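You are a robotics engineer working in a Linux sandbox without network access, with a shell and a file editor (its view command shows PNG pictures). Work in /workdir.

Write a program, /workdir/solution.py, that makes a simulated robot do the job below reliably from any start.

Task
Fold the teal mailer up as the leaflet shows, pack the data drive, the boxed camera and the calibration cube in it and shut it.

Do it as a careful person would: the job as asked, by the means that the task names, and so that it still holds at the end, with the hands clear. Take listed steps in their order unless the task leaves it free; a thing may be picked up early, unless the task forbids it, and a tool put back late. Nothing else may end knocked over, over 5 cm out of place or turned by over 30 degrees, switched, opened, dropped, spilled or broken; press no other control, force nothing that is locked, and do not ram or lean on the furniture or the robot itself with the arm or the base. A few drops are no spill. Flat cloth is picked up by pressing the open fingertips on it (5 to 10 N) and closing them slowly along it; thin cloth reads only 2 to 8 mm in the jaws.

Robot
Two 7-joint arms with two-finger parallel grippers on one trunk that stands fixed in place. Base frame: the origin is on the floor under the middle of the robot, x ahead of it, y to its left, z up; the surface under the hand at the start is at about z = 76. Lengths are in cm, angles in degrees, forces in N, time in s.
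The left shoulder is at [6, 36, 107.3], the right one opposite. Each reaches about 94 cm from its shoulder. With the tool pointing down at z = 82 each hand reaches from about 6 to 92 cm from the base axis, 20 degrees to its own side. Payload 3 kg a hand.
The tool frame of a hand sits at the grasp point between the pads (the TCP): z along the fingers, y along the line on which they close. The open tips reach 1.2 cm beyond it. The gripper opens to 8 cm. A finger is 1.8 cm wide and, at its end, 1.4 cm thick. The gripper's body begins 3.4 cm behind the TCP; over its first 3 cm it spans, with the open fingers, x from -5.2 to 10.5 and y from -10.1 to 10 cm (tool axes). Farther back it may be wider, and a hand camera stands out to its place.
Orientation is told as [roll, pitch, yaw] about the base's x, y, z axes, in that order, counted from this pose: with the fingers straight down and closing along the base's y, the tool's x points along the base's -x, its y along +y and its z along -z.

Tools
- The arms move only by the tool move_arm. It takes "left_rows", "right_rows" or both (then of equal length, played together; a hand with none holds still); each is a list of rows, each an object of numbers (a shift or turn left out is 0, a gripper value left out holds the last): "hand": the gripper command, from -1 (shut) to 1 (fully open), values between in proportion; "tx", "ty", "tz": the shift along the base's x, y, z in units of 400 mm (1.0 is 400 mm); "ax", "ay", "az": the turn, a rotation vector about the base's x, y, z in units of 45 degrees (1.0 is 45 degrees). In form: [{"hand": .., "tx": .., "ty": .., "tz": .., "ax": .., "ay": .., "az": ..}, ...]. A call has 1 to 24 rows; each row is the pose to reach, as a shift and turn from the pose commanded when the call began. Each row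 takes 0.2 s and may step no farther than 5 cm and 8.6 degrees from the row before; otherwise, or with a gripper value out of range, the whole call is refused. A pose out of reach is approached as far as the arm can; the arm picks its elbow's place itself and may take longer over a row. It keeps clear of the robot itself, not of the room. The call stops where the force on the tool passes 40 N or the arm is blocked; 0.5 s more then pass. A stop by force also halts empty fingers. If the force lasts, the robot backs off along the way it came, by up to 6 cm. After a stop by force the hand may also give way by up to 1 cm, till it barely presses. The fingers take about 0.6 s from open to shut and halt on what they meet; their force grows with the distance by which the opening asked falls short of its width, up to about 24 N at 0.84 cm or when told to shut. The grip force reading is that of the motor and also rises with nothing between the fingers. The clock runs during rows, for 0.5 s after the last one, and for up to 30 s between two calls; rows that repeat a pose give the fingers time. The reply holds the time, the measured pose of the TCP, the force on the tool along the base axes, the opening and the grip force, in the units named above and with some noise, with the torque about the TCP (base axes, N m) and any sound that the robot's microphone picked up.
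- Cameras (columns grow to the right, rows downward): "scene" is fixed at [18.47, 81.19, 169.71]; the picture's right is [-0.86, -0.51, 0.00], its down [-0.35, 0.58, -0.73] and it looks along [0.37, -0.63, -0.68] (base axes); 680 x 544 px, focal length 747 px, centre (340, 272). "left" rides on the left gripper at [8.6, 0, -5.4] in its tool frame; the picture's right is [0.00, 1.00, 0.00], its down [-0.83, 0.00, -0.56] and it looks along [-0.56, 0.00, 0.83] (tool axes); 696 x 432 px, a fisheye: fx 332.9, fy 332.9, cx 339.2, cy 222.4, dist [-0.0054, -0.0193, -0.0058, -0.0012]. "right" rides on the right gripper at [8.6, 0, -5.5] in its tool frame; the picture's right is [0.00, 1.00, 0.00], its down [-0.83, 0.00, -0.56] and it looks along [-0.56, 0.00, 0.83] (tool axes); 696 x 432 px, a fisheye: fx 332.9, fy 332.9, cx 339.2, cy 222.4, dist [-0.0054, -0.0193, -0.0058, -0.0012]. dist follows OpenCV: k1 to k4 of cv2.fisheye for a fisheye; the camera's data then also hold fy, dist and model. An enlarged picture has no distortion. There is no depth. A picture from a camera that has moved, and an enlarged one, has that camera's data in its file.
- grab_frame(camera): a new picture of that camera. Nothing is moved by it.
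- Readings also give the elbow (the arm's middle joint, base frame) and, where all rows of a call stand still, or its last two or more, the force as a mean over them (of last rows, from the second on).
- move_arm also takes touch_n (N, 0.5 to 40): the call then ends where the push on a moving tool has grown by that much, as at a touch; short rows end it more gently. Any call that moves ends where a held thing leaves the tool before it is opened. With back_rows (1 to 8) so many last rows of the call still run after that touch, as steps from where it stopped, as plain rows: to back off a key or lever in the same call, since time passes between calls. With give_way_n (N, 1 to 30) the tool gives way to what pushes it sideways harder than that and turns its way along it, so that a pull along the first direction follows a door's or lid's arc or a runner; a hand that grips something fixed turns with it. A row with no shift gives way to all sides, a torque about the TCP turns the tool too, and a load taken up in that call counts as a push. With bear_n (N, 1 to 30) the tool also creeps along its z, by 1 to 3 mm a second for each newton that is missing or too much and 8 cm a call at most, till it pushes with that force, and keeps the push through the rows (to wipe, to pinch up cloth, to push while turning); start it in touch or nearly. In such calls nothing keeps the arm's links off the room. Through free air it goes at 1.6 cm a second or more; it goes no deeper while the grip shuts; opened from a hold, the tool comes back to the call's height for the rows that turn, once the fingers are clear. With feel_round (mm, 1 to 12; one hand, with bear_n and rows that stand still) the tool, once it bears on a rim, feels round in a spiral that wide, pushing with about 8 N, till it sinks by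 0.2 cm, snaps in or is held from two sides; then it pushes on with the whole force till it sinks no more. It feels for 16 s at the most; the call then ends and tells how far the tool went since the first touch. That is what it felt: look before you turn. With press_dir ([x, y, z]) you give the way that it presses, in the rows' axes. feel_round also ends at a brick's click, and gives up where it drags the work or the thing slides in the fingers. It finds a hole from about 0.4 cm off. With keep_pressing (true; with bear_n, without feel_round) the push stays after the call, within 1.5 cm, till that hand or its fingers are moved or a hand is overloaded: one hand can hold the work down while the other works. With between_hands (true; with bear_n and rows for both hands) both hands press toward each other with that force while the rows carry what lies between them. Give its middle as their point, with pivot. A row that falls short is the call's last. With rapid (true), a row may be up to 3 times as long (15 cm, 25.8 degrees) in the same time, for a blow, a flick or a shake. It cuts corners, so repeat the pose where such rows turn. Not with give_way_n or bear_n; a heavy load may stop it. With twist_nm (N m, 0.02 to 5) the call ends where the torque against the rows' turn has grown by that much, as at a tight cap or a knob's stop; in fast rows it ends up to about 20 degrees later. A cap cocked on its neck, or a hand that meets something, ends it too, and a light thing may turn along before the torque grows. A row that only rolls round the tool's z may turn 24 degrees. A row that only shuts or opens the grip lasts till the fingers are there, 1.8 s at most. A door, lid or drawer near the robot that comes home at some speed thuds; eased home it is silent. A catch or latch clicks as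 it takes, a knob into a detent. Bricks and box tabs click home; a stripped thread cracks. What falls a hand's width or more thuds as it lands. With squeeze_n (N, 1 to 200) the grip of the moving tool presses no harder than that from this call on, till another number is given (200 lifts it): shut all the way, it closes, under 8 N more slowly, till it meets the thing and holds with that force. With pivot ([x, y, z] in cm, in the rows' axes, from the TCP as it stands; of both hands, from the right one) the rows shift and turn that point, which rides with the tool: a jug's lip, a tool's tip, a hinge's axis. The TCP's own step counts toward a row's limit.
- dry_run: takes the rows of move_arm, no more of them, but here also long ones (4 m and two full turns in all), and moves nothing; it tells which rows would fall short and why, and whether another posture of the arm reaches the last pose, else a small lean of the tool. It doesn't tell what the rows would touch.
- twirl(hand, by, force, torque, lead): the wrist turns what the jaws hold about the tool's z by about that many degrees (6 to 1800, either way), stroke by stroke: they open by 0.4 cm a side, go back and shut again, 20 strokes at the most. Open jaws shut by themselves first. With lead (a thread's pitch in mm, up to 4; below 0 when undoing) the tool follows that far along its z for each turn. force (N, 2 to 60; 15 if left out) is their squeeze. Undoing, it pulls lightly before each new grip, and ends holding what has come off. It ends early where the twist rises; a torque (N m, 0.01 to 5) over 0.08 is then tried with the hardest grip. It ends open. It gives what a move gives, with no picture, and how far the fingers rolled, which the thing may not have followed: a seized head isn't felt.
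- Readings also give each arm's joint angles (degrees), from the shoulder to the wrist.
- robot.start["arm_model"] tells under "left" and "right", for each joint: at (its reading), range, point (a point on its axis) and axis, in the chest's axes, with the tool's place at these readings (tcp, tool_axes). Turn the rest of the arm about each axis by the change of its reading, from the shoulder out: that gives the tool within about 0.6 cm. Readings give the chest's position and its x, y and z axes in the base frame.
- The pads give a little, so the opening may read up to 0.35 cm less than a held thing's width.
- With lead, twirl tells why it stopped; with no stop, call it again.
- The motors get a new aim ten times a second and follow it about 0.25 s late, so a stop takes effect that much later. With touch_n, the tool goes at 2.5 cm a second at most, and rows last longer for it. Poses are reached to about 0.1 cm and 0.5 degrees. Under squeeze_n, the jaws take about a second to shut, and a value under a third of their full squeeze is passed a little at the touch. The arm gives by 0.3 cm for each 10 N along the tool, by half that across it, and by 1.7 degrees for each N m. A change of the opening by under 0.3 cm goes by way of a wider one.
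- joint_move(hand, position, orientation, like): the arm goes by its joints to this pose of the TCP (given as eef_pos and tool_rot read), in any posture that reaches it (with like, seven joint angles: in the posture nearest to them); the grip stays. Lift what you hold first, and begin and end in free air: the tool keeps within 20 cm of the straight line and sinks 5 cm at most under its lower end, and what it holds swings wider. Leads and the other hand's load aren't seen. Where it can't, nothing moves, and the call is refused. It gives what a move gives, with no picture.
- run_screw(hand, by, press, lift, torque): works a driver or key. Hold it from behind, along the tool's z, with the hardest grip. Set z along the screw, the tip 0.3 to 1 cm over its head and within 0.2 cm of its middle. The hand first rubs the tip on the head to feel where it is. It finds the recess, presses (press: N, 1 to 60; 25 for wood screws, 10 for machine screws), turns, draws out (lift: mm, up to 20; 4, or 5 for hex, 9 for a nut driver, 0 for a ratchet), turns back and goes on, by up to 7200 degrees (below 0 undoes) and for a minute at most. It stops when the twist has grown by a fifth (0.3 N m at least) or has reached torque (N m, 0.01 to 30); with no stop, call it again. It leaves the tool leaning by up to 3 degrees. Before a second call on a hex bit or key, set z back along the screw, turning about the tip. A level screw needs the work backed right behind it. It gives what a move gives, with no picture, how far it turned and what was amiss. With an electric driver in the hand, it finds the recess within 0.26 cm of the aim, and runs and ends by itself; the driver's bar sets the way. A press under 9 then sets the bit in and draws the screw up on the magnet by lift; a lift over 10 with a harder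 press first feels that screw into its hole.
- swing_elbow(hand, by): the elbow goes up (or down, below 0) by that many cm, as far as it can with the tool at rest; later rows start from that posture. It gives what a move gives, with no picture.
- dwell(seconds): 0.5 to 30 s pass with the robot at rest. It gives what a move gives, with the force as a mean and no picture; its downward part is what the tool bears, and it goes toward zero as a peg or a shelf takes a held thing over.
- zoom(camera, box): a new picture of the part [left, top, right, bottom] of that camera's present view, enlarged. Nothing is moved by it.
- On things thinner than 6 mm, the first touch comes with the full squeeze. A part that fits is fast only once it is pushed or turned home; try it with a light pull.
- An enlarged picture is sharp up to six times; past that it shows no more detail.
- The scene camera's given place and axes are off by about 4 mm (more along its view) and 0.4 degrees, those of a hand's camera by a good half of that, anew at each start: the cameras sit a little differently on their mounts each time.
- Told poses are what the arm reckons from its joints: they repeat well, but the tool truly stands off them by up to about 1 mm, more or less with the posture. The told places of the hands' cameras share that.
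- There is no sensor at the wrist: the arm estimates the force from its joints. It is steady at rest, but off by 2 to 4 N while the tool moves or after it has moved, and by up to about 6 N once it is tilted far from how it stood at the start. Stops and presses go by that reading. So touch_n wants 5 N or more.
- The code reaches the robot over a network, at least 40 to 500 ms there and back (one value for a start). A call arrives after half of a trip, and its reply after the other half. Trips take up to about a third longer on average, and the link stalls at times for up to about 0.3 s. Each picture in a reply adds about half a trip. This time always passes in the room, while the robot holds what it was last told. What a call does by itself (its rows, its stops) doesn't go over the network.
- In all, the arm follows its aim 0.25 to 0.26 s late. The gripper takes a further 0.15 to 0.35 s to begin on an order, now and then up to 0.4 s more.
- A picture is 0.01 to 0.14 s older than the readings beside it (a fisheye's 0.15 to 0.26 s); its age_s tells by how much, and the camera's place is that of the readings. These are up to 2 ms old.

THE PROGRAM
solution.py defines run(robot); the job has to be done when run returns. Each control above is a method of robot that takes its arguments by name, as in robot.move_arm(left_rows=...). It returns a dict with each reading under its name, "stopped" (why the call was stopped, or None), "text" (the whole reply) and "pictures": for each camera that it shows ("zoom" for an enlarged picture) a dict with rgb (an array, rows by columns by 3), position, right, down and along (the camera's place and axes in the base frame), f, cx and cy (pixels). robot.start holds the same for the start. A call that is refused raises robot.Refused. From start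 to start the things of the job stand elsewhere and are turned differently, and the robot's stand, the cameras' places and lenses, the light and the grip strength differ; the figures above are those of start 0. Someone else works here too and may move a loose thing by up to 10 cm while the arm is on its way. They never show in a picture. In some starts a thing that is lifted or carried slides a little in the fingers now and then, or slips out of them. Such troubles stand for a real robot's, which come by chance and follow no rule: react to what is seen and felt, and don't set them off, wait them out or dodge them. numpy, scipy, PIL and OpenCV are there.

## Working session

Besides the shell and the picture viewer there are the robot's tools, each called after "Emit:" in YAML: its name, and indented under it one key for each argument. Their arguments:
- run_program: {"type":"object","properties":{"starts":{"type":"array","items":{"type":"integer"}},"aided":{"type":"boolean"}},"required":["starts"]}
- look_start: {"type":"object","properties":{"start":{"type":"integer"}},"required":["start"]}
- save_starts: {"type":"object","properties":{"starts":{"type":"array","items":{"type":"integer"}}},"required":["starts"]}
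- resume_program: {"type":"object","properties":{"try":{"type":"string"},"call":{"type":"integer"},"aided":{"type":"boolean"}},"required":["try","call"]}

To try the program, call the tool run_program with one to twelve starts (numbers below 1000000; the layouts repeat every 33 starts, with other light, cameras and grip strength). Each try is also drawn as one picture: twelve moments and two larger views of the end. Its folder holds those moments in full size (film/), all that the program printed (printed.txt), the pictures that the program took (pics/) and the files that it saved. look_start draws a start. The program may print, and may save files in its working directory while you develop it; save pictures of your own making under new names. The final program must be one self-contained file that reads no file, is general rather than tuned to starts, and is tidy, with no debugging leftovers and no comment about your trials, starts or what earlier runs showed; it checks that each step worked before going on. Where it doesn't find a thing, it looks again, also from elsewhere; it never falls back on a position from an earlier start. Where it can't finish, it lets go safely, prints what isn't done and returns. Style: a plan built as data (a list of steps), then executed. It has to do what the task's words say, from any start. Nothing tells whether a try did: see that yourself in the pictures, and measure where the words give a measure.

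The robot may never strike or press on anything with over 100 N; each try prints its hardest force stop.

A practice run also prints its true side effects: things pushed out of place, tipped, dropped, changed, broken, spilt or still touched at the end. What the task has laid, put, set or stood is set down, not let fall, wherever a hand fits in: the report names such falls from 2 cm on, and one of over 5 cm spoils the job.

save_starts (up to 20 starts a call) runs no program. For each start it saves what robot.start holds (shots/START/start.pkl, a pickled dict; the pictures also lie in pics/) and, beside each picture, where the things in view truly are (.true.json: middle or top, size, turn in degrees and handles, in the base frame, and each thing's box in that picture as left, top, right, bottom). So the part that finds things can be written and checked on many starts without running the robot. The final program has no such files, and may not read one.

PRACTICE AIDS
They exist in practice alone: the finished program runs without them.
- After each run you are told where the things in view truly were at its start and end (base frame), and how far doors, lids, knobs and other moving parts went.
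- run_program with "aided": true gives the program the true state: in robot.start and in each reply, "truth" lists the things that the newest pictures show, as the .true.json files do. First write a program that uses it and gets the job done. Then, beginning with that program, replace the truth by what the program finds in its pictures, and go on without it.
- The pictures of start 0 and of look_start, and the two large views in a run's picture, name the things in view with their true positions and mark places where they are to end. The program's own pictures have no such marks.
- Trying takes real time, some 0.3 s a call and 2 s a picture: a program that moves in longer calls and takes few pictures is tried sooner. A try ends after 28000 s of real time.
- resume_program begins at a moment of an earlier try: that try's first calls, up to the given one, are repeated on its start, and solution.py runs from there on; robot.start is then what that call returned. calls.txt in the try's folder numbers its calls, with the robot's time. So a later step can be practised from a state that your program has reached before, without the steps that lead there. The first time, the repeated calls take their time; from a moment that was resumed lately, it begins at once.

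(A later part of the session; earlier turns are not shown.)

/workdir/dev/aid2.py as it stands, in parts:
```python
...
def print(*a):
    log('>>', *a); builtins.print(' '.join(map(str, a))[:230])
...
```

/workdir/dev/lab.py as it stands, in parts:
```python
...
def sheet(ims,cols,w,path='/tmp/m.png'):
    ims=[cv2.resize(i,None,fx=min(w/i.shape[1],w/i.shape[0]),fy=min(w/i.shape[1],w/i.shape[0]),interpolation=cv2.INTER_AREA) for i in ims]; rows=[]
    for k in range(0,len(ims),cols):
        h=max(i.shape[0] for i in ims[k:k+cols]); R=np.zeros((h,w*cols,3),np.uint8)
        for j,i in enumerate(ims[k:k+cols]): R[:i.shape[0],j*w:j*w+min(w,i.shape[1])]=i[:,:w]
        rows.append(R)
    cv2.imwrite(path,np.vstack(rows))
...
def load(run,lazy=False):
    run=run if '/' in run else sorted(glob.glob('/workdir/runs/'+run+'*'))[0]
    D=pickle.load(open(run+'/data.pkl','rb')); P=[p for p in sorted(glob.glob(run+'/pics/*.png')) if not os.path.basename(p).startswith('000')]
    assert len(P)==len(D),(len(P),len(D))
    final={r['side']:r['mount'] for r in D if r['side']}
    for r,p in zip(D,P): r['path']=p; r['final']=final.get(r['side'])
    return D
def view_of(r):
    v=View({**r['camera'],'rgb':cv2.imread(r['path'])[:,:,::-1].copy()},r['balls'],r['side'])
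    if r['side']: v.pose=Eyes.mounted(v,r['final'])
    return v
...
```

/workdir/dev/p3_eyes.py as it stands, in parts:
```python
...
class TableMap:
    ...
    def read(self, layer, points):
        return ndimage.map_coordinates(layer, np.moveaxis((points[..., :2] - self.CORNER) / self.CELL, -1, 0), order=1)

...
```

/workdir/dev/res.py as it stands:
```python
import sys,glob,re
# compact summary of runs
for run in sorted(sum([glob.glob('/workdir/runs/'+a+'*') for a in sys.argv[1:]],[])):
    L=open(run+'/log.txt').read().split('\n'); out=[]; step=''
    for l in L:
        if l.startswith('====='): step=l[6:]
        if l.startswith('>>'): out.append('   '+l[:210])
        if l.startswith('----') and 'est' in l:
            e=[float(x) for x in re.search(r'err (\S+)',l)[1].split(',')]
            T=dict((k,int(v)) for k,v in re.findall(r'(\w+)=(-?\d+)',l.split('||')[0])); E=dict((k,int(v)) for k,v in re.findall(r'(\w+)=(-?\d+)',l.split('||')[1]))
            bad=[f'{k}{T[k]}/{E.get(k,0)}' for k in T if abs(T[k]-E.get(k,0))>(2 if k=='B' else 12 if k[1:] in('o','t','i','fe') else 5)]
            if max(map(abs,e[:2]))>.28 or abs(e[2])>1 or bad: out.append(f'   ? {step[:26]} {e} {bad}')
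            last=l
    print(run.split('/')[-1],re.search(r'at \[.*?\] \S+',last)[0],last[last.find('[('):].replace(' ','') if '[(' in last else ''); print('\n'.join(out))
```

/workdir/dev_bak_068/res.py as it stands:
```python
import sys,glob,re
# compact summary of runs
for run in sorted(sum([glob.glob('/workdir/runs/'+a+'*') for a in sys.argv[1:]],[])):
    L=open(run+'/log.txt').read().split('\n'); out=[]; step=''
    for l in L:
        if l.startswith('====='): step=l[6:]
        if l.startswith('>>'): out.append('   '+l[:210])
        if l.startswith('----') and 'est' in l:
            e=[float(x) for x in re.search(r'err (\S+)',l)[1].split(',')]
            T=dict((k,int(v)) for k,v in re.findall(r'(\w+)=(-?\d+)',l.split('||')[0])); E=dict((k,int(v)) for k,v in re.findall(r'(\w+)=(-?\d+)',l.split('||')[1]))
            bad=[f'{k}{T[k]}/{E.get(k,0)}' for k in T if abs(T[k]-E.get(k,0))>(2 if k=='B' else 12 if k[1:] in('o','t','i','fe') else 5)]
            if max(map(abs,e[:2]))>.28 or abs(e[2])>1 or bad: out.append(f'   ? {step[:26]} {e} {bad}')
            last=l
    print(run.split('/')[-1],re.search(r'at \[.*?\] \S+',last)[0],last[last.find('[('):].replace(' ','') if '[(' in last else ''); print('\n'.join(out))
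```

Emit:
run_program:
  starts: [27,22,26,60,88,59]
  aided: true

```text
start 27: the program ran to its end; ended at 811 s after 349 calls; force stops 0; side effects: none; picture: runs/074_start27/film.png
truly, at the start (base frame, cm): teal mailer middle [52.3, 6.0, 76.1], turned -109.0 degrees; data drive middle [52.9, -28.5, 77.3], turned 118.0 degrees; teal mailer inside top [52.7, 5.9, 76.3], turned -109.0 degrees; boxed camera middle [46.5, -32.5, 77.7], turned 125.0 degrees; calibration cube middle [58.8, -24.7, 77.8], turned 134.0 degrees; teal mailer front wall middle [44.3, 8.9, 76.1], turned to 0.0 degrees (shut 90.0, open 0.0); post tray middle [52.9, -28.5, 76.6], turned 122.0 degrees; teal mailer right front ear middle [40.6, -2.0, 76.1], turned to -0.0 degrees (shut 90.0, open 0.0); teal mailer right outer wall middle [48.2, -5.5, 76.1], turned to -0.0 degrees (shut 90.0, open 0.0); teal mailer back wall middle [60.4, 3.2, 76.1], turned to -0.0 degrees (shut 90.0, open 0.0); teal mailer left front ear middle [48.2, 19.7, 76.1], turned to -0.0 degrees (shut 90.0, open 0.0); teal mailer left outer wall middle [56.4, 17.6, 76.1], turned to -0.0 degrees (shut 90.0, open 0.0); teal mailer right wall top middle [47.2, -8.6, 76.1], turned to 0.0 degrees (shut 90.0, open 0.0); teal mailer right back ear middle [56.4, -7.6, 76.1], turned to 0.0 degrees (shut 90.0, open 0.0); teal mailer right inner wall middle [46.1, -11.6, 76.1], turned to 0.0 degrees (shut 90.0, open 0.0); teal mailer left wall top middle [57.5, 20.6, 76.1], turned to 0.0 degrees (shut 90.0, open 0.0)
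truly, at the end (base frame, cm): teal mailer right wall top middle [51.6, -0.1, 82.0], turned to 83.9 degrees (shut 90.0, open 0.0); teal mailer left wall top middle [51.8, 17.9, 82.0], turned to 82.1 degrees (shut 90.0, open 0.0); teal mailer lid middle [51.7, 8.9, 81.8], turned to 90.7 degrees (shut 90.0, open 0.0); teal mailer right lid wing middle [51.6, 0.7, 79.6], turned to 91.1 degrees (shut 90.0, open 0.0); teal mailer left lid wing middle [51.8, 17.1, 79.6], turned to 90.7 degrees (shut 90.0, open 0.0); teal mailer right inner wall middle [51.6, 0.3, 79.2], turned to 95.4 degrees (shut 90.0, open 0.0); teal mailer right outer wall middle [51.6, -0.4, 79.1], turned to 89.5 degrees (shut 90.0, open 0.0); teal mailer left inner wall middle [51.8, 17.5, 79.2], turned to 97.1 degrees (shut 90.0, open 0.0); teal mailer left outer wall middle [51.8, 18.3, 79.1], turned to 89.6 degrees (shut 90.0, open 0.0); teal mailer back wall middle [57.3, 8.8, 79.1], turned to 91.3 degrees (shut 90.0, open 0.0); teal mailer tuck flap middle [46.3, 9.0, 79.0], turned to 88.9 degrees (shut 90.0, open 0.0); teal mailer front wall middle [46.0, 9.0, 79.0], turned to 88.3 degrees (shut 90.0, open 0.0)
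truly, parts that move: teal mailer front wall turns from 90 (shut) to 0 (open) degrees: 0 at the start, 0 to 143.9 on the way, 88.3 at the end; teal mailer right front ear turns from 90 (shut) to 0 (open) degrees: -0 at the start, -16.6 to 161 on the way, 89.5 at the end; teal mailer right outer wall turns from 90 (shut) to 0 (open) degrees: -0 at the start, -0.4 to 90.5 on the way, 89.5 at the end; teal mailer back wall turns from 90 (shut) to 0 (open) degrees: -0 at the start, -0 to 148 on the way, 91.3 at the end; teal mailer left front ear turns from 90 (shut) to 0 (open) degrees: -0 at the start, -16.6 to 159.8 on the way, 89.9 at the end; teal mailer left outer wall turns from 90 (shut) to 0 (open) degrees: -0 at the start, -0 to 90.6 on the way, 89.6 at the end; teal mailer right wall top turns from 90 (shut) to 0 (open) degrees: 0 at the start, -0.4 to 83.9 on the way, 83.9 at the end; teal mailer right back ear turns from 90 (shut) to 0 (open) degrees: 0 at the start, -27.8 to 152.7 on the way, 89.5 at the end
The mailer is folded, packed and shut.

start 22: the program ran to its end; ended at 944 s after 409 calls; force stops 1, the hardest at 40 N; side effects: none; picture: runs/074_start22/film.png
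truly, at the start (base frame, cm): teal mailer middle [45.3, 26.3, 76.1], turned -105.0 degrees; data drive middle [58.6, -3.6, 77.3], turned -89.0 degrees; teal mailer inside top [45.7, 26.2, 76.3], turned -105.0 degrees; boxed camera middle [66.1, -3.0, 77.7], turned -82.0 degrees; calibration cube middle [51.6, -4.2, 77.8], turned -73.0 degrees; teal mailer left outer wall middle [48.6, 38.1, 76.1], turned to -0.0 degrees (shut 90.0, open 0.0); teal mailer front wall middle [37.1, 28.5, 76.1], turned to 0.0 degrees (shut 90.0, open 0.0); teal mailer left front ear middle [40.3, 39.6, 76.1], turned to -0.0 degrees (shut 90.0, open 0.0); teal mailer left wall top middle [49.5, 41.2, 76.1], turned to 0.0 degrees (shut 90.0, open 0.0); teal mailer left back ear middle [56.5, 35.1, 76.1], turned to 0.0 degrees (shut 90.0, open 0.0); teal mailer back wall middle [53.6, 24.0, 76.1], turned to -0.0 degrees (shut 90.0, open 0.0); teal mailer left inner wall middle [50.3, 44.3, 76.1], turned to 0.0 degrees (shut 90.0, open 0.0); toy eggplant middle [72.2, -19.7, 77.6], turned -81.0 degrees; post tray middle [58.6, -3.6, 76.6], turned -85.0 degrees; teal mailer right outer wall middle [42.1, 14.5, 76.1], turned to -0.0 degrees (shut 90.0, open 0.0); teal mailer right front ear middle [34.2, 17.4, 76.1], turned to -0.0 degrees (shut 90.0, open 0.0)
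truly, at the end (base frame, cm): teal mailer right wall top middle [51.0, 13.8, 82.0], turned to 83.8 degrees (shut 90.0, open 0.0); teal mailer left wall top middle [51.0, 31.9, 82.0], turned to 80.7 degrees (shut 90.0, open 0.0); teal mailer lid middle [51.0, 22.9, 81.7], turned to 91.1 degrees (shut 90.0, open 0.0); teal mailer right lid wing middle [51.1, 14.7, 79.6], turned to 91.4 degrees (shut 90.0, open 0.0); teal mailer left lid wing middle [51.0, 31.0, 79.6], turned to 91.7 degrees (shut 90.0, open 0.0); teal mailer right inner wall middle [51.0, 14.2, 79.2], turned to 95.4 degrees (shut 90.0, open 0.0); teal mailer right outer wall middle [51.0, 13.5, 79.1], turned to 89.5 degrees (shut 90.0, open 0.0); teal mailer left inner wall middle [51.0, 31.5, 79.2], turned to 98.4 degrees (shut 90.0, open 0.0); teal mailer left outer wall middle [51.0, 32.2, 79.1], turned to 89.6 degrees (shut 90.0, open 0.0); teal mailer back wall middle [56.6, 22.9, 79.1], turned to 91.3 degrees (shut 90.0, open 0.0); teal mailer front wall middle [45.3, 22.8, 79.0], turned to 88.4 degrees (shut 90.0, open 0.0); teal mailer tuck flap middle [45.6, 22.8, 78.9], turned to 88.5 degrees (shut 90.0, open 0.0); post tray middle [58.6, -3.6, 76.6], turned -85.0 degrees
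truly, parts that move: teal mailer left outer wall turns from 90 (shut) to 0 (open) degrees: -0 at the start, -0 to 90.5 on the way, 89.6 at the end; teal mailer front wall turns from 90 (shut) to 0 (open) degrees: 0 at the start, 0 to 145.1 on the way, 88.4 at the end; teal mailer left front ear turns from 90 (shut) to 0 (open) degrees: -0 at the start, -19.4 to 158.9 on the way, 89.8 at the end; teal mailer left wall top turns from 90 (shut) to 0 (open) degrees: 0 at the start, -0.4 to 81.1 on the way, 80.7 at the end; teal mailer left back ear turns from 90 (shut) to 0 (open) degrees: 0 at the start, -13.2 to 158.6 on the way, 89.8 at the end; teal mailer back wall turns from 90 (shut) to 0 (open) degrees: -0 at the start, -0 to 147.9 on the way, 91.3 at the end; teal mailer left inner wall turns from 90 (shut) to 0 (open) degrees: 0 at the start, 0 to 111.5 on the way, 98.4 at the end; teal mailer right outer wall turns from 90 (shut) to 0 (open) degrees: -0 at the start, -0 to 90.5 on the way, 89.5 at the end
The mailer is folded, packed and shut.

start 26: the program ran to its end; ended at 812 s after 369 calls; force stops 0; side effects: none; picture: runs/074_start26/film.png
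truly, at the start (base frame, cm): teal mailer middle [58.4, 5.3, 76.1], turned -105.0 degrees; data drive middle [64.3, -27.1, 77.3], turned 20.0 degrees; teal mailer inside top [58.8, 5.2, 76.3], turned -105.0 degrees; boxed camera middle [61.3, -20.2, 77.7], turned 27.0 degrees; calibration cube middle [67.1, -33.5, 77.8], turned 36.0 degrees; teal mailer left outer wall middle [61.7, 17.1, 76.1], turned to -0.0 degrees (shut 90.0, open 0.0); teal mailer left wall top middle [62.5, 20.2, 76.1], turned to 0.0 degrees (shut 90.0, open 0.0); teal mailer left front ear middle [53.4, 18.6, 76.1], turned to -0.0 degrees (shut 90.0, open 0.0); teal mailer left inner wall middle [63.4, 23.3, 76.1], turned to 0.0 degrees (shut 90.0, open 0.0); teal mailer left back ear middle [69.6, 14.1, 76.1], turned to 0.0 degrees (shut 90.0, open 0.0); teal mailer front wall middle [50.2, 7.5, 76.1], turned to 0.0 degrees (shut 90.0, open 0.0); teal mailer back wall middle [66.7, 3.0, 76.1], turned to -0.0 degrees (shut 90.0, open 0.0); teal mailer left lid wing middle [77.6, 10.7, 76.1], turned to 0.0 degrees (shut 90.0, open 0.0); teal mailer right inner wall middle [53.4, -12.7, 76.1], turned to 0.0 degrees (shut 90.0, open 0.0); teal mailer lid middle [74.7, 0.7, 76.1], turned to -0.0 degrees (shut 90.0, open 0.0); teal mailer right front ear middle [47.2, -3.6, 76.1], turned to -0.0 degrees (shut 90.0, open 0.0)
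truly, at the end (base frame, cm): teal mailer right wall top middle [53.4, 0.1, 82.0], turned to 84.3 degrees (shut 90.0, open 0.0); teal mailer left wall top middle [53.8, 18.1, 82.0], turned to 86.3 degrees (shut 90.0, open 0.0); teal mailer lid middle [53.7, 9.1, 81.7], turned to 91.1 degrees (shut 90.0, open 0.0); teal mailer right lid wing middle [53.5, 0.9, 79.6], turned to 90.2 degrees (shut 90.0, open 0.0); teal mailer left lid wing middle [53.8, 17.2, 79.6], turned to 92.4 degrees (shut 90.0, open 0.0); teal mailer right inner wall middle [53.5, 0.5, 79.2], turned to 94.9 degrees (shut 90.0, open 0.0); teal mailer right outer wall middle [53.4, -0.2, 79.1], turned to 89.5 degrees (shut 90.0, open 0.0); teal mailer left inner wall middle [53.8, 17.7, 79.1], turned to 92.9 degrees (shut 90.0, open 0.0); teal mailer left outer wall middle [53.8, 18.5, 79.1], turned to 89.5 degrees (shut 90.0, open 0.0); teal mailer back wall middle [59.2, 9.0, 79.1], turned to 91.3 degrees (shut 90.0, open 0.0); teal mailer tuck flap middle [48.2, 9.2, 78.9], turned to 88.4 degrees (shut 90.0, open 0.0); teal mailer front wall middle [47.9, 9.2, 79.0], turned to 87.5 degrees (shut 90.0, open 0.0)
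truly, parts that move: teal mailer left outer wall turns from 90 (shut) to 0 (open) degrees: -0 at the start, -0 to 90.6 on the way, 89.5 at the end; teal mailer left wall top turns from 90 (shut) to 0 (open) degrees: 0 at the start, -0.4 to 87.5 on the way, 86.3 at the end; teal mailer left front ear turns from 90 (shut) to 0 (open) degrees: -0 at the start, -17.5 to 160.1 on the way, 89.5 at the end; teal mailer left inner wall turns from 90 (shut) to 0 (open) degrees: 0 at the start, 0 to 108 on the way, 92.9 at the end; teal mailer left back ear turns from 90 (shut) to 0 (open) degrees: 0 at the start, -13 to 159.6 on the way, 89.8 at the end; teal mailer front wall turns from 90 (shut) to 0 (open) degrees: 0 at the start, 0 to 144.3 on the way, 87.5 at the end; teal mailer back wall turns from 90 (shut) to 0 (open) degrees: -0 at the start, -0 to 147.9 on the way, 91.3 at the end; teal mailer left lid wing turns from 90 (shut) to 0 (open) degrees: 0 at the start, 0 to 160 on the way, 92.4 at the end
pack the boxed camera: stopped in row 8 (right hand): the held thing left the tool; the commanded pose is now the measured one
The mailer is folded, packed and shut.

start 60: the program ran to its end; ended at 208 s after 90 calls; force stops 0; side effects: none; picture: runs/074_start60/film.png
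truly, at the start (base frame, cm): teal mailer middle [52.3, 6.0, 76.1], turned -109.0 degrees; data drive middle [52.9, -28.5, 77.3], turned 118.0 degrees; teal mailer inside top [52.7, 5.9, 76.3], turned -109.0 degrees; boxed camera middle [46.5, -32.5, 77.7], turned 125.0 degrees; calibration cube middle [58.8, -24.7, 77.8], turned 134.0 degrees; post tray middle [52.9, -28.5, 76.6], turned 122.0 degrees; teal mailer left back ear middle [64.1, 14.1, 76.1], turned to 0.0 degrees (shut 90.0, open 0.0); teal mailer left wall top middle [57.5, 20.6, 76.1], turned to 0.0 degrees (shut 90.0, open 0.0); teal mailer left inner wall middle [58.6, 23.6, 76.1], turned to 0.0 degrees (shut 90.0, open 0.0); teal mailer left outer wall middle [56.4, 17.6, 76.1], turned to -0.0 degrees (shut 90.0, open 0.0); toy eggplant middle [72.2, -34.7, 77.6], turned -81.0 degrees; teal mailer right inner wall middle [46.1, -11.6, 76.1], turned to 0.0 degrees (shut 90.0, open 0.0); teal mailer left lid wing middle [71.8, 10.1, 76.1], turned to 0.0 degrees (shut 90.0, open 0.0); mailer leaflet middle [89.9, 10.8, 89.3], turned -86.0 degrees; teal mailer right wall top middle [47.2, -8.6, 76.1], turned to 0.0 degrees (shut 90.0, open 0.0); teal mailer back wall middle [60.4, 3.2, 76.1], turned to -0.0 degrees (shut 90.0, open 0.0)
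truly, at the end (base frame, cm): teal mailer middle [52.3, 6.0, 76.1], turned -109.0 degrees; data drive middle [52.9, -28.5, 77.3], turned 118.0 degrees; teal mailer inside top [52.7, 5.9, 76.3], turned -109.0 degrees; boxed camera middle [46.5, -32.5, 77.7], turned 125.0 degrees; calibration cube middle [58.8, -24.7, 77.8], turned 134.0 degrees; teal mailer right outer wall middle [48.2, -5.5, 76.1], turned to -0.0 degrees (shut 90.0, open 0.0); teal mailer left outer wall middle [56.4, 17.6, 76.1], turned to -0.0 degrees (shut 90.0, open 0.0); teal mailer right wall top middle [47.2, -8.6, 76.1], turned to 0.0 degrees (shut 90.0, open 0.0); teal mailer left wall top middle [57.5, 20.6, 76.1], turned to 0.0 degrees (shut 90.0, open 0.0); teal mailer left back ear middle [64.1, 14.1, 76.1], turned to 0.0 degrees (shut 90.0, open 0.0); teal mailer right back ear middle [56.4, -7.6, 76.1], turned to 0.0 degrees (shut 90.0, open 0.0); teal mailer right inner wall middle [46.1, -11.6, 76.1], turned to 0.0 degrees (shut 90.0, open 0.0); teal mailer left inner wall middle [58.6, 23.6, 76.1], turned to 0.0 degrees (shut 90.0, open 0.0); teal mailer right front ear middle [40.6, -2.0, 76.1], turned to -0.0 degrees (shut 90.0, open 0.0); teal mailer left front ear middle [48.2, 19.7, 76.1], turned to -0.0 degrees (shut 90.0, open 0.0); teal mailer back wall middle [60.4, 3.2, 76.1], turned to -0.0 degrees (shut 90.0, open 0.0)
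truly, parts that move: teal mailer left back ear turns from 90 (shut) to 0 (open) degrees: 0 at the start, 0 to 0 on the way, 0 at the end; teal mailer left wall top turns from 90 (shut) to 0 (open) degrees: 0 at the start, 0 to 0 on the way, 0 at the end; teal mailer left inner wall turns from 90 (shut) to 0 (open) degrees: 0 at the start, 0 to 0 on the way, 0 at the end; teal mailer left outer wall turns from 90 (shut) to 0 (open) degrees: -0 at the start, -0 to -0 on the way, -0 at the end; teal mailer right inner wall turns from 90 (shut) to 0 (open) degrees: 0 at the start, 0 to 0 on the way, 0 at the end; teal mailer left lid wing turns from 90 (shut) to 0 (open) degrees: 0 at the start, 0 to 0 on the way, 0 at the end; teal mailer right wall top turns from 90 (shut) to 0 (open) degrees: 0 at the start, 0 to 0 on the way, 0 at the end; teal mailer back wall turns from 90 (shut) to 0 (open) degrees: -0 at the start, -0 to -0 on the way, -0 at the end
find the blank: the blank was not found
find the blank: the blank was not found
find the blank: the blank was not found
find the blank: the blank was not found
find the blank: the blank was not found
find the blank: the blank was not found
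Not done: find the blank; break the creases of the front and back walls; stand the front wall up; stand the back wall up; fold the right back ear in; fold the right front ear in; fold the left back ear in; fold the left front ear

start 88: the program ran to its end; ended at 520 s after 208 calls; force stops 0; side effects: none; picture: runs/074_start88/film.png
truly, at the start (base frame, cm): teal mailer middle [45.3, 26.3, 76.1], turned -105.0 degrees; data drive middle [58.6, -3.6, 77.3], turned -89.0 degrees; teal mailer inside top [45.7, 26.2, 76.3], turned -105.0 degrees; boxed camera middle [66.1, -3.0, 77.7], turned -82.0 degrees; calibration cube middle [51.6, -4.2, 77.8], turned -73.0 degrees; teal mailer back wall middle [53.6, 24.0, 76.1], turned to -0.0 degrees (shut 90.0, open 0.0); teal mailer left back ear middle [56.5, 35.1, 76.1], turned to 0.0 degrees (shut 90.0, open 0.0); teal mailer left outer wall middle [48.6, 38.1, 76.1], turned to -0.0 degrees (shut 90.0, open 0.0); teal mailer left wall top middle [49.5, 41.2, 76.1], turned to 0.0 degrees (shut 90.0, open 0.0); teal mailer lid middle [61.7, 21.8, 76.1], turned to -0.0 degrees (shut 90.0, open 0.0); teal mailer left lid wing middle [64.5, 31.7, 76.1], turned to 0.0 degrees (shut 90.0, open 0.0); teal mailer front wall middle [37.1, 28.6, 76.1], turned to 0.0 degrees (shut 90.0, open 0.0); teal mailer right inner wall middle [40.4, 8.3, 76.1], turned to 0.0 degrees (shut 90.0, open 0.0); teal mailer left front ear middle [40.3, 39.6, 76.1], turned to -0.0 degrees (shut 90.0, open 0.0); teal mailer left inner wall middle [50.3, 44.3, 76.1], turned to 0.0 degrees (shut 90.0, open 0.0); teal mailer right back ear middle [50.4, 13.0, 76.1], turned to 0.0 degrees (shut 90.0, open 0.0)
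truly, at the end (base frame, cm): teal mailer middle [52.6, 26.5, 76.1], turned -91.0 degrees; data drive middle [58.6, -3.6, 77.3], turned -89.0 degrees; teal mailer inside top [53.0, 26.5, 76.3], turned -91.0 degrees; boxed camera middle [66.1, -3.0, 77.7], turned -82.0 degrees; calibration cube middle [51.6, -4.2, 77.8], turned -73.0 degrees; teal mailer tuck flap middle [59.4, 26.4, 95.4], turned to 0.8 degrees (shut 90.0, open 0.0); teal mailer right lid wing middle [58.9, 16.1, 87.5], turned to -0.0 degrees (shut 90.0, open 0.0); teal mailer left lid wing middle [59.1, 36.7, 87.5], turned to 0.9 degrees (shut 90.0, open 0.0); teal mailer lid middle [59.0, 26.4, 87.4], turned to 0.7 degrees (shut 90.0, open 0.0); teal mailer right wall top middle [52.6, 17.4, 82.0], turned to 88.8 degrees (shut 90.0, open 0.0); teal mailer left wall top middle [52.7, 35.5, 82.0], turned to 85.4 degrees (shut 90.0, open 0.0); teal mailer right back ear middle [55.9, 17.4, 79.1], turned to 89.5 degrees (shut 90.0, open 0.0); teal mailer left back ear middle [56.1, 35.4, 79.1], turned to 89.5 degrees (shut 90.0, open 0.0); teal mailer left inner wall middle [52.7, 35.1, 79.2], turned to 93.9 degrees (shut 90.0, open 0.0); teal mailer right outer wall middle [52.6, 17.1, 79.1], turned to 89.5 degrees (shut 90.0, open 0.0); teal mailer right inner wall middle [52.6, 17.8, 79.1], turned to 90.5 degrees (shut 90.0, open 0.0)
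truly, parts that move: teal mailer back wall turns from 90 (shut) to 0 (open) degrees: -0 at the start, -0 to 148.1 on the way, 86.1 at the end; teal mailer left back ear turns from 90 (shut) to 0 (open) degrees: 0 at the start, -13.3 to 160.7 on the way, 89.5 at the end; teal mailer left outer wall turns from 90 (shut) to 0 (open) degrees: -0 at the start, -0 to 90.6 on the way, 89.5 at the end; teal mailer left wall top turns from 90 (shut) to 0 (open) degrees: 0 at the start, -0.4 to 85.9 on the way, 85.4 at the end; teal mailer lid turns from 90 (shut) to 0 (open) degrees: -0 at the start, -0.3 to 12.6 on the way, 0.7 at the end; teal mailer left lid wing turns from 90 (shut) to 0 (open) degrees: 0 at the start, 0 to 1.1 on the way, 0.9 at the end; teal mailer front wall turns from 90 (shut) to 0 (open) degrees: 0 at the start, 0 to 145.8 on the way, 88.2 at the end; teal mailer right inner wall turns from 90 (shut) to 0 (open) degrees: 0 at the start, 0 to 106.6 on the way, 90.5 at the end
fold the right side wall over and lock it: the mailer was not recognised
Not done: fold the right side wall over and lock it; set the box handy for packing; pack the data drive; pack the boxed camera; pack the calibration cube; fold the left wing in; fold the right wing in; bend the tuck; shut the lid

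start 59: the program ran to its end; ended at 763 s after 348 calls; force stops 0; side effects: none; picture: runs/074_start59/film.png
truly, at the start (base frame, cm): teal mailer middle [58.4, 5.3, 76.1], turned -105.0 degrees; data drive middle [64.3, -27.0, 77.3], turned 20.0 degrees; teal mailer inside top [58.8, 5.2, 76.3], turned -105.0 degrees; boxed camera middle [61.3, -20.2, 77.7], turned 27.0 degrees; calibration cube middle [67.1, -33.4, 77.8], turned 36.0 degrees; teal mailer left outer wall middle [61.7, 17.1, 76.1], turned to -0.0 degrees (shut 90.0, open 0.0); teal mailer left wall top middle [62.5, 20.2, 76.1], turned to 0.0 degrees (shut 90.0, open 0.0); teal mailer left inner wall middle [63.4, 23.3, 76.1], turned to 0.0 degrees (shut 90.0, open 0.0); teal mailer left back ear middle [69.6, 14.1, 76.1], turned to 0.0 degrees (shut 90.0, open 0.0); teal mailer left front ear middle [53.4, 18.6, 76.1], turned to -0.0 degrees (shut 90.0, open 0.0); post tray middle [64.3, -27.0, 76.6], turned 24.0 degrees; teal mailer right inner wall middle [53.4, -12.7, 76.1], turned to 0.0 degrees (shut 90.0, open 0.0); teal mailer back wall middle [66.7, 3.0, 76.1], turned to -0.0 degrees (shut 90.0, open 0.0); teal mailer front wall middle [50.2, 7.5, 76.1], turned to 0.0 degrees (shut 90.0, open 0.0); teal mailer left lid wing middle [77.6, 10.7, 76.1], turned to 0.0 degrees (shut 90.0, open 0.0); teal mailer right wall top middle [54.3, -9.7, 76.1], turned to 0.0 degrees (shut 90.0, open 0.0)
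truly, at the end (base frame, cm): teal mailer right wall top middle [53.3, 0.0, 82.0], turned to 85.9 degrees (shut 90.0, open 0.0); teal mailer left wall top middle [53.6, 18.0, 82.0], turned to 84.2 degrees (shut 90.0, open 0.0); teal mailer lid middle [53.5, 9.0, 81.8], turned to 90.3 degrees (shut 90.0, open 0.0); teal mailer right lid wing middle [53.3, 0.8, 79.7], turned to 90.8 degrees (shut 90.0, open 0.0); teal mailer left lid wing middle [53.6, 17.1, 79.7], turned to 91.2 degrees (shut 90.0, open 0.0); teal mailer right inner wall middle [53.3, 0.3, 79.1], turned to 93.3 degrees (shut 90.0, open 0.0); teal mailer right outer wall middle [53.3, -0.4, 79.1], turned to 89.5 degrees (shut 90.0, open 0.0); teal mailer left inner wall middle [53.6, 17.6, 79.2], turned to 95.1 degrees (shut 90.0, open 0.0); teal mailer left outer wall middle [53.6, 18.3, 79.1], turned to 89.6 degrees (shut 90.0, open 0.0); teal mailer back wall middle [59.0, 8.9, 79.1], turned to 91.3 degrees (shut 90.0, open 0.0); teal mailer tuck flap middle [48.1, 9.1, 79.1], turned to 89.2 degrees (shut 90.0, open 0.0); teal mailer front wall middle [47.7, 9.1, 79.0], turned to 88.4 degrees (shut 90.0, open 0.0)
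truly, parts that move: teal mailer left outer wall turns from 90 (shut) to 0 (open) degrees: -0 at the start, -0 to 90.5 on the way, 89.6 at the end; teal mailer left wall top turns from 90 (shut) to 0 (open) degrees: 0 at the start, -0.4 to 84.2 on the way, 84.2 at the end; teal mailer left inner wall turns from 90 (shut) to 0 (open) degrees: 0 at the start, 0 to 108.8 on the way, 95.1 at the end; teal mailer left back ear turns from 90 (shut) to 0 (open) degrees: 0 at the start, -13.2 to 157.8 on the way, 89.7 at the end; teal mailer left front ear turns from 90 (shut) to 0 (open) degrees: -0 at the start, -16.8 to 161.1 on the way, 89.8 at the end; teal mailer right inner wall turns from 90 (shut) to 0 (open) degrees: 0 at the start, -0.9 to 104.6 on the way, 93.3 at the end; teal mailer back wall turns from 90 (shut) to 0 (open) degrees: -0 at the start, -0.1 to 148 on the way, 91.3 at the end; teal mailer front wall turns from 90 (shut) to 0 (open) degrees: 0 at the start, 0 to 144 on the way, 88.4 at the end
The mailer is folded, packed and shut.
```

```bash
cd /workdir/dev; python res.py 074 2>&1 | cut -c1-200; cat p2_see.py; sed -n '/    def lookout/,/    def press/p' p4_job.py
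```

```text
074_start22 at [51.   22.85] 0.0 [('rive',[0.5,-5.0,0.3],180),('mera',[0.4,3.3,0.3],180),('cube',[-1.3,-0.5,0.3],-90)]
   >> The mailer is folded, packed and shut.
074_start26 at [53.62  9.11] -1.2 [('rive',[0.6,-4.9,0.3],0),('mera',[0.4,3.5,0.3],-1),('cube',[-0.9,-0.6,0.3],0)]
   >> pack the boxed camera: stopped in row 8 (right hand): the held thing left the tool; the commanded pose is now the measured one
   >> The mailer is folded, packed and shut.
074_start27 at [51.7  8.9] -0.6 [('rive',[0.9,-4.9,0.3],-179),('mera',[0.5,3.6,0.3],180),('cube',[-0.8,-0.2,0.3],91)]
   ? fold the left wing in [0.06, -0.23, 0.2] ['Lw91/84']
   ? fold the right wing in [0.06, -0.17, 0.1] ['Lw91/84']
   ? bend the tuck [0.09, 0.16, 0.1] ['Lw91/84']
   ? shut the lid with the tuck [0.1, 0.2, -0.1] ['Lw91/84']
   >> The mailer is folded, packed and shut.
074_start59 at [53.45  8.95] -0.9 [('rive',[0.4,-5.1,0.3],0),('mera',[0.4,3.4,0.3],0),('cube',[-1.1,-0.7,0.3],0)]
   ? fold the left wing in [-0.04, -0.21, 0.1] ['Lw91/81']
   ? fold the right wing in [-0.0, -0.19, 0.2] ['Lw91/81']
   ? bend the tuck [0.03, 0.2, -0.4] ['Lw91/81']
   ? shut the lid with the tuck [-0.01, 0.32, 0.2] ['Lw91/81']
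   >> The mailer is folded, packed and shut.
074_start60 at [52.35  6.02] -19.4 
   >> find the blank: the blank was not found
   >> find the blank: the blank was not found
   >> find the blank: the blank was not found
   >> find the blank: the blank was not found
   >> find the blank: the blank was not found
   >> find the blank: the blank was not found
   >> Not done: find the blank; break the creases of the front and back walls; stand the front wall up; stand the back wall up; fold the right back ear in; fold the right front ear in; fold the left b
074_start88 at [52.5 26.5] 0.0 
   >> MEASURE FAILED
   >> MEASURE FAILED
   >> MEASURE FAILED
   >> fold the right side wall over and lock it: the mailer was not recognised
   >> Not done: fold the right side wall over and lock it; set the box handy for packing; pack the data drive; pack the boxed camera; pack the calibration cube; fold the left wing in; fold the right w


# ---------------------------------------------------------------- pictures

class Solid:
    """A prism with points along its edges; its sides show bare card except at the given creases."""

    def __init__(self, outline, low, high, creases=None):
        corners = np.array(outline, float)
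        hull = cv2.convexHull(corners.astype(np.float32))[:, 0].astype(float)
        planes, bare = [(0, 0, 1, high), (0, 0, -1, -low)], [False, False]
        for a, b in zip(hull, np.roll(hull, -1, 0)):
            normal = vec(b[1] - a[1], a[0] - b[0]) / np.linalg.norm(b - a)
            planes.append((*normal, 0, normal @ a))
            bare.append(creases is not None and all(abs(normal @ (a - point)) > 0.01 for point in creases))
        self.planes = np.array(planes + planes[:1] * (12 - len(planes)), float)
        self.bare = np.array(bare + [False] * (12 - len(bare)))
        points, ways = [], []
        for a, b in zip(corners, np.roll(corners, -1, 0)):
            count = round(np.linalg.norm(b - a) / 0.6)
            for k in (np.arange(count) + 0.5) / max(count, 1):
                points += [(*(a + k * (b - a)), z) for z in (low, high)]
                ways += [(*(b - a), 0)] * 2
        self.points, self.ways = np.array(points), np.array(ways)
        self.corners = np.array([(*corner, z) for corner in corners for z in (low, high)])
        middle = hull.mean(0)
        self.inside = np.array([(*(middle + 0.8 * (point[:2] - middle)), high) for point in points[::8]])


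def creases_of(name):
    return [vec(*point) for child, (parent, point, _, _) in PANELS.items() if parent and name in (child, parent)]


SLABS = {name: Solid(panel[3], 0, CARD, creases_of(name)) for name, panel in PANELS.items()}


def mailer_parts(frame, bend):
    return {name: (frame @ pose, SLABS[name]) for name, pose in unfold(bend).items()}


def cast(parts, eye, rays):
    """For each ray: how far it runs, the part that it hits (-1 for none) and whether it hits bare card."""
    planes = np.array([solid.planes for _, solid in parts])
    poses = np.array([pose for pose, _ in parts])
    normals = planes[..., :3] @ poses[:, :3, :3].transpose(0, 2, 1)
    room = planes[..., 3] + (normals * (poses[:, None, :3, 3] - eye)).sum(-1)
    rate = (rays @ normals.reshape(-1, 3).T).reshape(len(rays), *room.shape) + 1e-12
    run = room / rate
    entries = np.where(rate < 0, run, -np.inf)
    entry = entries.max(-1)
    entry[(entry > np.where(rate > 0, run, np.inf).min(-1)) | (entry < 0)] = np.inf
    index, part = np.arange(len(rays)), entry.argmin(1)
    depth = entry[index, part]
    bare = np.array([solid.bare for _, solid in parts])[part, entries[index, part].argmax(-1)]
    return depth, np.where(np.isfinite(depth), part, -1), bare


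def unit(vectors):
    return vectors / (np.linalg.norm(vectors, axis=-1, keepdims=True) + 1e-12)


def ramp(x, low, high):
    return np.clip((x - low) / (high - low), 0, 1)


class View:
    """One picture, its camera, and the parts of the robot that may be in it."""

    def __init__(self, picture, balls, side=None):
        self.side, self.picture = side, picture
        self.told = shift(*picture["position"])
        self.told[:3, :3] = Rotation.from_matrix(
            np.transpose([picture[axis] for axis in ("right", "down", "along")])).as_matrix()
        self.pose = self.told
        outside = np.linalg.norm(balls[0] - self.told[:3, 3], axis=1) > balls[1] + 1
        self.balls = balls[0][outside], balls[1][outside]
        self.rgb = cv2.GaussianBlur(picture["rgb"].astype(np.float32), (0, 0), 0.7)
        red, green, blue = np.log(self.rgb + 4).transpose(2, 0, 1)
        self.cool, self.blue = green - red, blue - green
        self.teal = ramp(self.cool, 0.2, 0.4) * ramp(-self.blue, -0.28, -0.16)
        self.wood = ramp(-self.cool, 0.1, 0.2) * ramp(self.cool, -0.58, -0.5) * ramp(-self.blue, 0.3, 0.45)
        self.mailer = self.teal - self.wood
        self.signal = self.rgb[..., 1] - self.rgb[..., 0]

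    def project(self, points):
        x, y, z = np.moveaxis((points - self.pose[:3, 3]) @ self.pose[:3, :3], -1, 0)
        radius, camera = np.hypot(x, y) + 1e-9, self.picture
        angle = np.arctan2(radius, z)
        if camera.get("model") == "fisheye":
            out = angle * np.polyval([*camera["dist"][::-1], 1], angle ** 2)
        else:
            out = np.tan(angle)
        out = np.where(angle < 1.02, out, 99) / radius
        return camera["cx"] + camera["f"] * out * x, camera["cy"] + camera.get("fy", camera["f"]) * out * y

    def read(self, layer, points, beyond=0.0):
        """The values of a layer of the picture where these points appear."""
        column, row = self.project(points)
        return ndimage.map_coordinates(layer, [row - HALF_PIXEL, column - HALF_PIXEL], order=1, cval=beyond)

    def patch(self, layer, points):
        """The same for a grid of points."""
        column, row = np.float32(self.project(points)) - HALF_PIXEL
        return cv2.remap(layer, column, row, cv2.INTER_LINEAR, borderMode=cv2.BORDER_REPLICATE)

    def whiteness(self, point, cell):
        """A layer that shows print, about as coarse at this point as cells of this size are."""
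        grain = 0.4 * cell * self.picture["f"] / np.linalg.norm(point - self.pose[:3, 3])
        return cv2.GaussianBlur(np.log(self.rgb.min(2) + 20), (0, 0), grain)

    def silhouette(self, parts):
        """The pixels that these parts cover."""
        mask = np.zeros(self.cool.shape, np.uint8)
        for pose, solid in parts.values():
            column, row = self.project(apply(pose, solid.points))
            for face in np.stack([column - HALF_PIXEL, row - HALF_PIXEL], -1).reshape(-1, 2, 2).transpose(1, 0, 2):
                cv2.fillPoly(mask, [(face * 8).astype(np.int32)], 1, shift=3)
        return mask

    def frames(self, points, margin):
        """Which points are in the picture, so many pixels from its rim."""
        (column, row), (rows, columns) = self.project(points), self.cool.shape
        return (abs(column - columns / 2) < columns / 2 - margin) & (abs(row - rows / 2) < rows / 2 - margin)

    def shows(self, points):
        """Which points are in the picture and not behind the robot."""
        rays, to_balls = points - self.pose[:3, 3], self.balls[0] - self.pose[:3, 3]
        along = unit(rays) @ to_balls.T
        behind = (along > 0) & (along < np.linalg.norm(rays, axis=-1)[..., None]) \
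            & ((to_balls ** 2).sum(1) - along ** 2 < self.balls[1] ** 2)
        return ~behind.any(-1) & self.frames(points, 4)


HALF_PIXEL = 0.5


class Outline:
    """The points at which a model's coloured faces should end in a view, and where they are seen to end."""

    def __init__(self, view, parts, names, signal, colour, reach):
        self.view, eye, listed = view, view.pose[:3, 3], list(parts.values())
        self.names = list(names)
        owner = np.concatenate([[list(parts).index(name)] * len(parts[name][1].points) for name in names])
        points = self.place(parts)
        ways = np.vstack([parts[name][1].ways @ parts[name][0][:3, :3].T for name in names])
        rays, far = unit(points - eye), np.linalg.norm(points - eye, axis=1)
        across = unit(np.cross(rays, ways))
        pixel = 1 / view.picture["f"]
        depth, part, bare = (x.reshape(2, -1) for x in cast(
            listed, eye, np.vstack([rays + across * k * pixel for k in (-0.5, 0.5)])))
        own, void = (part == owner) & ~bare, (part < 0) | bare
        keep = (own & void[::-1]).any(0) & (depth > far - 1).all(0) & view.shows(points)
        self.keep = keep
        self.across = (across * np.where(own[0], 1, -1)[:, None])[keep]
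        steps = np.arange(-reach - 2, reach + 2.1, 0.5)
        lines = points[keep, None] + (self.across * far[keep, None] * pixel)[:, None] * steps[:, None]
        values, tint, hue = view.read(signal, lines, np.nan), view.read(colour, lines), view.read(view.cool, lines)
        fall = np.nan_to_num(values[:, :-2] - values[:, 2:])
        worth = np.minimum(fall[:, 3:-3], 25) + 0.05 * fall[:, 3:-3]
        worth *= (fall[:, 3:-3] >= np.maximum(fall[:, 2:-4], fall[:, 4:-2])) * ramp(tint[:, :-8], 0.2, 0.7)
        worth *= ramp(hue[:, :-8] - np.minimum(hue[:, 6:-2], hue[:, 8:]), 0.05, 0.2)
        index = np.arange(len(worth))
        best = (worth * np.exp(-(steps[4:-4] / reach) ** 2)).argmax(1)
        before, peak, after = (fall[index, best + k] for k in (2, 3, 4))
        self.offset = steps[4 + best] + 0.25 * (after - before) / np.maximum(2 * peak - before - after, 1e-3)
        self.found = worth[index, best] > 3.5
        self.pixel = pixel
        self.inner = self.across @ view.pose[:3, :3]

    def place(self, parts):
        return np.vstack([apply(parts[name][0], parts[name][1].points) for name in self.names])

    def misses(self, parts, pose):
        """How far, in pixels, each point of the model in this state is off the edge that was found for it."""
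        rays = unit((self.place(parts)[self.keep] - pose[:3, 3]) @ pose[:3, :3])
        return ((rays * self.inner).sum(1) / self.pixel - self.offset)[self.found]

    def support(self, within=1.5):
        return self.found & (abs(self.offset) < within)
    def lookout(self, side):
        """The pose, high beside the mailer, from which a hand looks at it and sets out."""
        attitude = rz(heading(self.frame)) @ along_u(side, 8)
        return self.vantage(side, apply(self.frame, (3, 0, 6)), attitude, 36)

    def reachable(self, side, pose):
        return inv(self.frame) @ self.arms.links[side].within_reach(self.frame @ pose)

    def aside(self, side):
        pose = put(along_u(side, 10), (-2, side * 27, 22))
        return self.reachable(side, shift(max(0, 48 - (self.frame @ pose)[0, 3]), 0, 0) @ pose)

    def peer(self, poses):
        """Takes the hands as near as they get to these poses for looking, which are in the base frame."""
        self.resting -= set(poses)
        self.arms.play({side: [(pose, OPEN)] * 3 for side, pose in poses.items()})
        require(not self.arms.reading["stopped"], self.arms.reading["stopped"])

    def rest(self, *sides):
        poses = {side: self.lookout(side) for side in sides if side not in self.resting}
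        if poses:
            self.peer(poses)
        self.resting |= set(sides)

    def look(self, *creases):
        """Measures the mailer's place and these creases with the free hands' cameras."""
        for _ in range(3):
            sides = [side for side in NAME if side != self.holder]
            self.rest(*sides)
            views = self.views = [self.eyes.grab(side) for side in sides]
            state = self.eyes.measure(views, self.frame, self.bend, creases)
            if state:
                self.frame, self.bend = state
                return
            if self.holder:
                self.unhold()
            else:
                self.frame = self.eyes.search(views + [self.eyes.grab()], self.bend, *ANYWHERE)
                self.resting.clear()
        raise Trouble("the mailer was not recognised")

    def survey(self):
        """Finds the blank, calibrates the hands' cameras on it and maps the table."""
        self.peer({side: put(DOWN, (44, 14 + side * 19, 108), (0, 0, 0)) for side in NAME})
        self.frame = self.eyes.search([self.eyes.grab(side) for side in (LEFT, RIGHT, None)], {}, *ANYWHERE)
        views = []
        for side in NAME:
            front = self.vantage(side, apply(self.frame, (6, 0, 0)), rz(heading(self.frame) / 2) @ DOWN, 44)
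            self.go(-side, self.aside(-side))
            self.peer({side: front})
            views.append(self.eyes.grab(side))
            self.rest(side)
        self.rest(*NAME)
        views += [self.eyes.grab(side) for side in NAME]
        self.frame = self.eyes.calibrate(views, self.eyes.search(views, {}, *ANYWHERE))
        require(min(self.eyes.support([view], self.frame, {}) for view in views) > 0.7, "the blank was not found")
        self.map = TableMap(views, self.frame)

    def glance(self, side):
        """Just before a touch: makes sure that the mailer is still where it was seen."""
        self.go(side, *[self.at(side)] * 2)
        require(self.eyes.confirms(self.eyes.grab(side), self.frame, self.bend), "the mailer has been moved")

    def press(self, side, attitude, u, v, force, beside=()):
```

```bash
cd /workdir/dev; cat > /tmp/a.py <<'E'
exec(open('/workdir/dev/lab.py').read())
ims=[]
D=load('074_start60')
for r in D[:4]:
    v=view_of(r); print(r['by'],r['side'],v.teal if hasattr(v,'teal') else None)
    ims.append(v.picture['rgb'][:,:,::-1]); ims.append(cv2.cvtColor(np.uint8(np.clip(v.mailer*100+128,0,255)),cv2.COLOR_GRAY2BGR))
D=load('074_start88')
for r in D[-4:]:
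    v=view_of(r); print(r['by'],r['side'],v.teal)
    ims.append(v.picture['rgb'][:,:,::-1]); ims.append(cv2.cvtColor(np.uint8(np.clip(v.mailer*100+128,0,255)),cv2.COLOR_GRAY2BGR))
sheet(ims,4,480)
E
python /tmp/a.py
```

```text
['carry_out', 'survey'] 1 [[0. 0. 0. ... 0. 0. 0.]
 [0. 0. 0. ... 0. 0. 0.]
 [0. 0. 0. ... 0. 0. 0.]
 ...
 [0. 0. 0. ... 0. 0. 0.]
 [0. 0. 0. ... 0. 0. 0.]
 [0. 0. 0. ... 0. 0. 0.]]
['carry_out', 'survey'] -1 [[0. 0. 0. ... 0. 0. 0.]
 [0. 0. 0. ... 0. 0. 0.]
 [0. 0. 0. ... 0. 0. 0.]
 ...
 [0. 0. 0. ... 0. 0. 0.]
 [0. 0. 0. ... 0. 0. 0.]
 [0. 0. 0. ... 0. 0. 0.]]
['carry_out', 'survey'] None [[0. 0. 0. ... 0. 0. 0.]
 [0. 0. 0. ... 0. 0. 0.]
 [0. 0. 0. ... 0. 0. 0.]
 ...
 [0. 0. 0. ... 0. 0. 0.]
 [0. 0. 0. ... 0. 0. 0.]
 [0. 0. 0. ... 0. 0. 0.]]
['carry_out', 'survey'] 1 [[0. 0. 0. ... 0. 0. 0.]
 [0. 0. 0. ... 0. 0. 0.]
 [0. 0. 0. ... 0. 0. 0.]
 ...
 [0. 0. 0. ... 0. 0. 0.]
 [0. 0. 0. ... 0. 0. 0.]
 [0. 0. 0. ... 0. 0. 0.]]
['carry_out', 'look'] None [[0. 0. 0. ... 0. 0. 0.]
 [0. 0. 0. ... 0. 0. 0.]
 [0. 0. 0. ... 0. 0. 0.]
 ...
 [0. 0. 0. ... 0. 0. 0.]
 [0. 0. 0. ... 0. 0. 0.]
 [0. 0. 0. ... 0. 0. 0.]]
['carry_out', 'look'] 1 [[0.   0.   0.   ... 0.   0.   0.  ]
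 [0.   0.   0.   ... 0.   0.   0.  ]
 [0.   0.   0.   ... 0.   0.   0.  ]
 ...
 [0.   0.   0.   ... 0.   0.   0.  ]
 [0.   0.   0.   ... 0.   0.   0.  ]
 [0.   0.   0.   ... 0.05 0.21 0.  ]]
['carry_out', 'look'] -1 [[0. 0. 0. ... 0. 0. 0.]
 [0. 0. 0. ... 0. 0. 0.]
 [0. 0. 0. ... 0. 0. 0.]
 ...
 [0. 0. 0. ... 0. 0. 0.]
 [0. 0. 0. ... 0. 0. 0.]
 [0. 0. 0. ... 0. 0. 0.]]
['carry_out', 'look'] None [[0. 0. 0. ... 0. 0. 0.]
 [0. 0. 0. ... 0. 0. 0.]
 [0. 0. 0. ... 0. 0. 0.]
 ...
 [0. 0. 0. ... 0. 0. 0.]
 [0. 0. 0. ... 0. 0. 0.]
 [0. 0. 0. ... 0. 0. 0.]]
```

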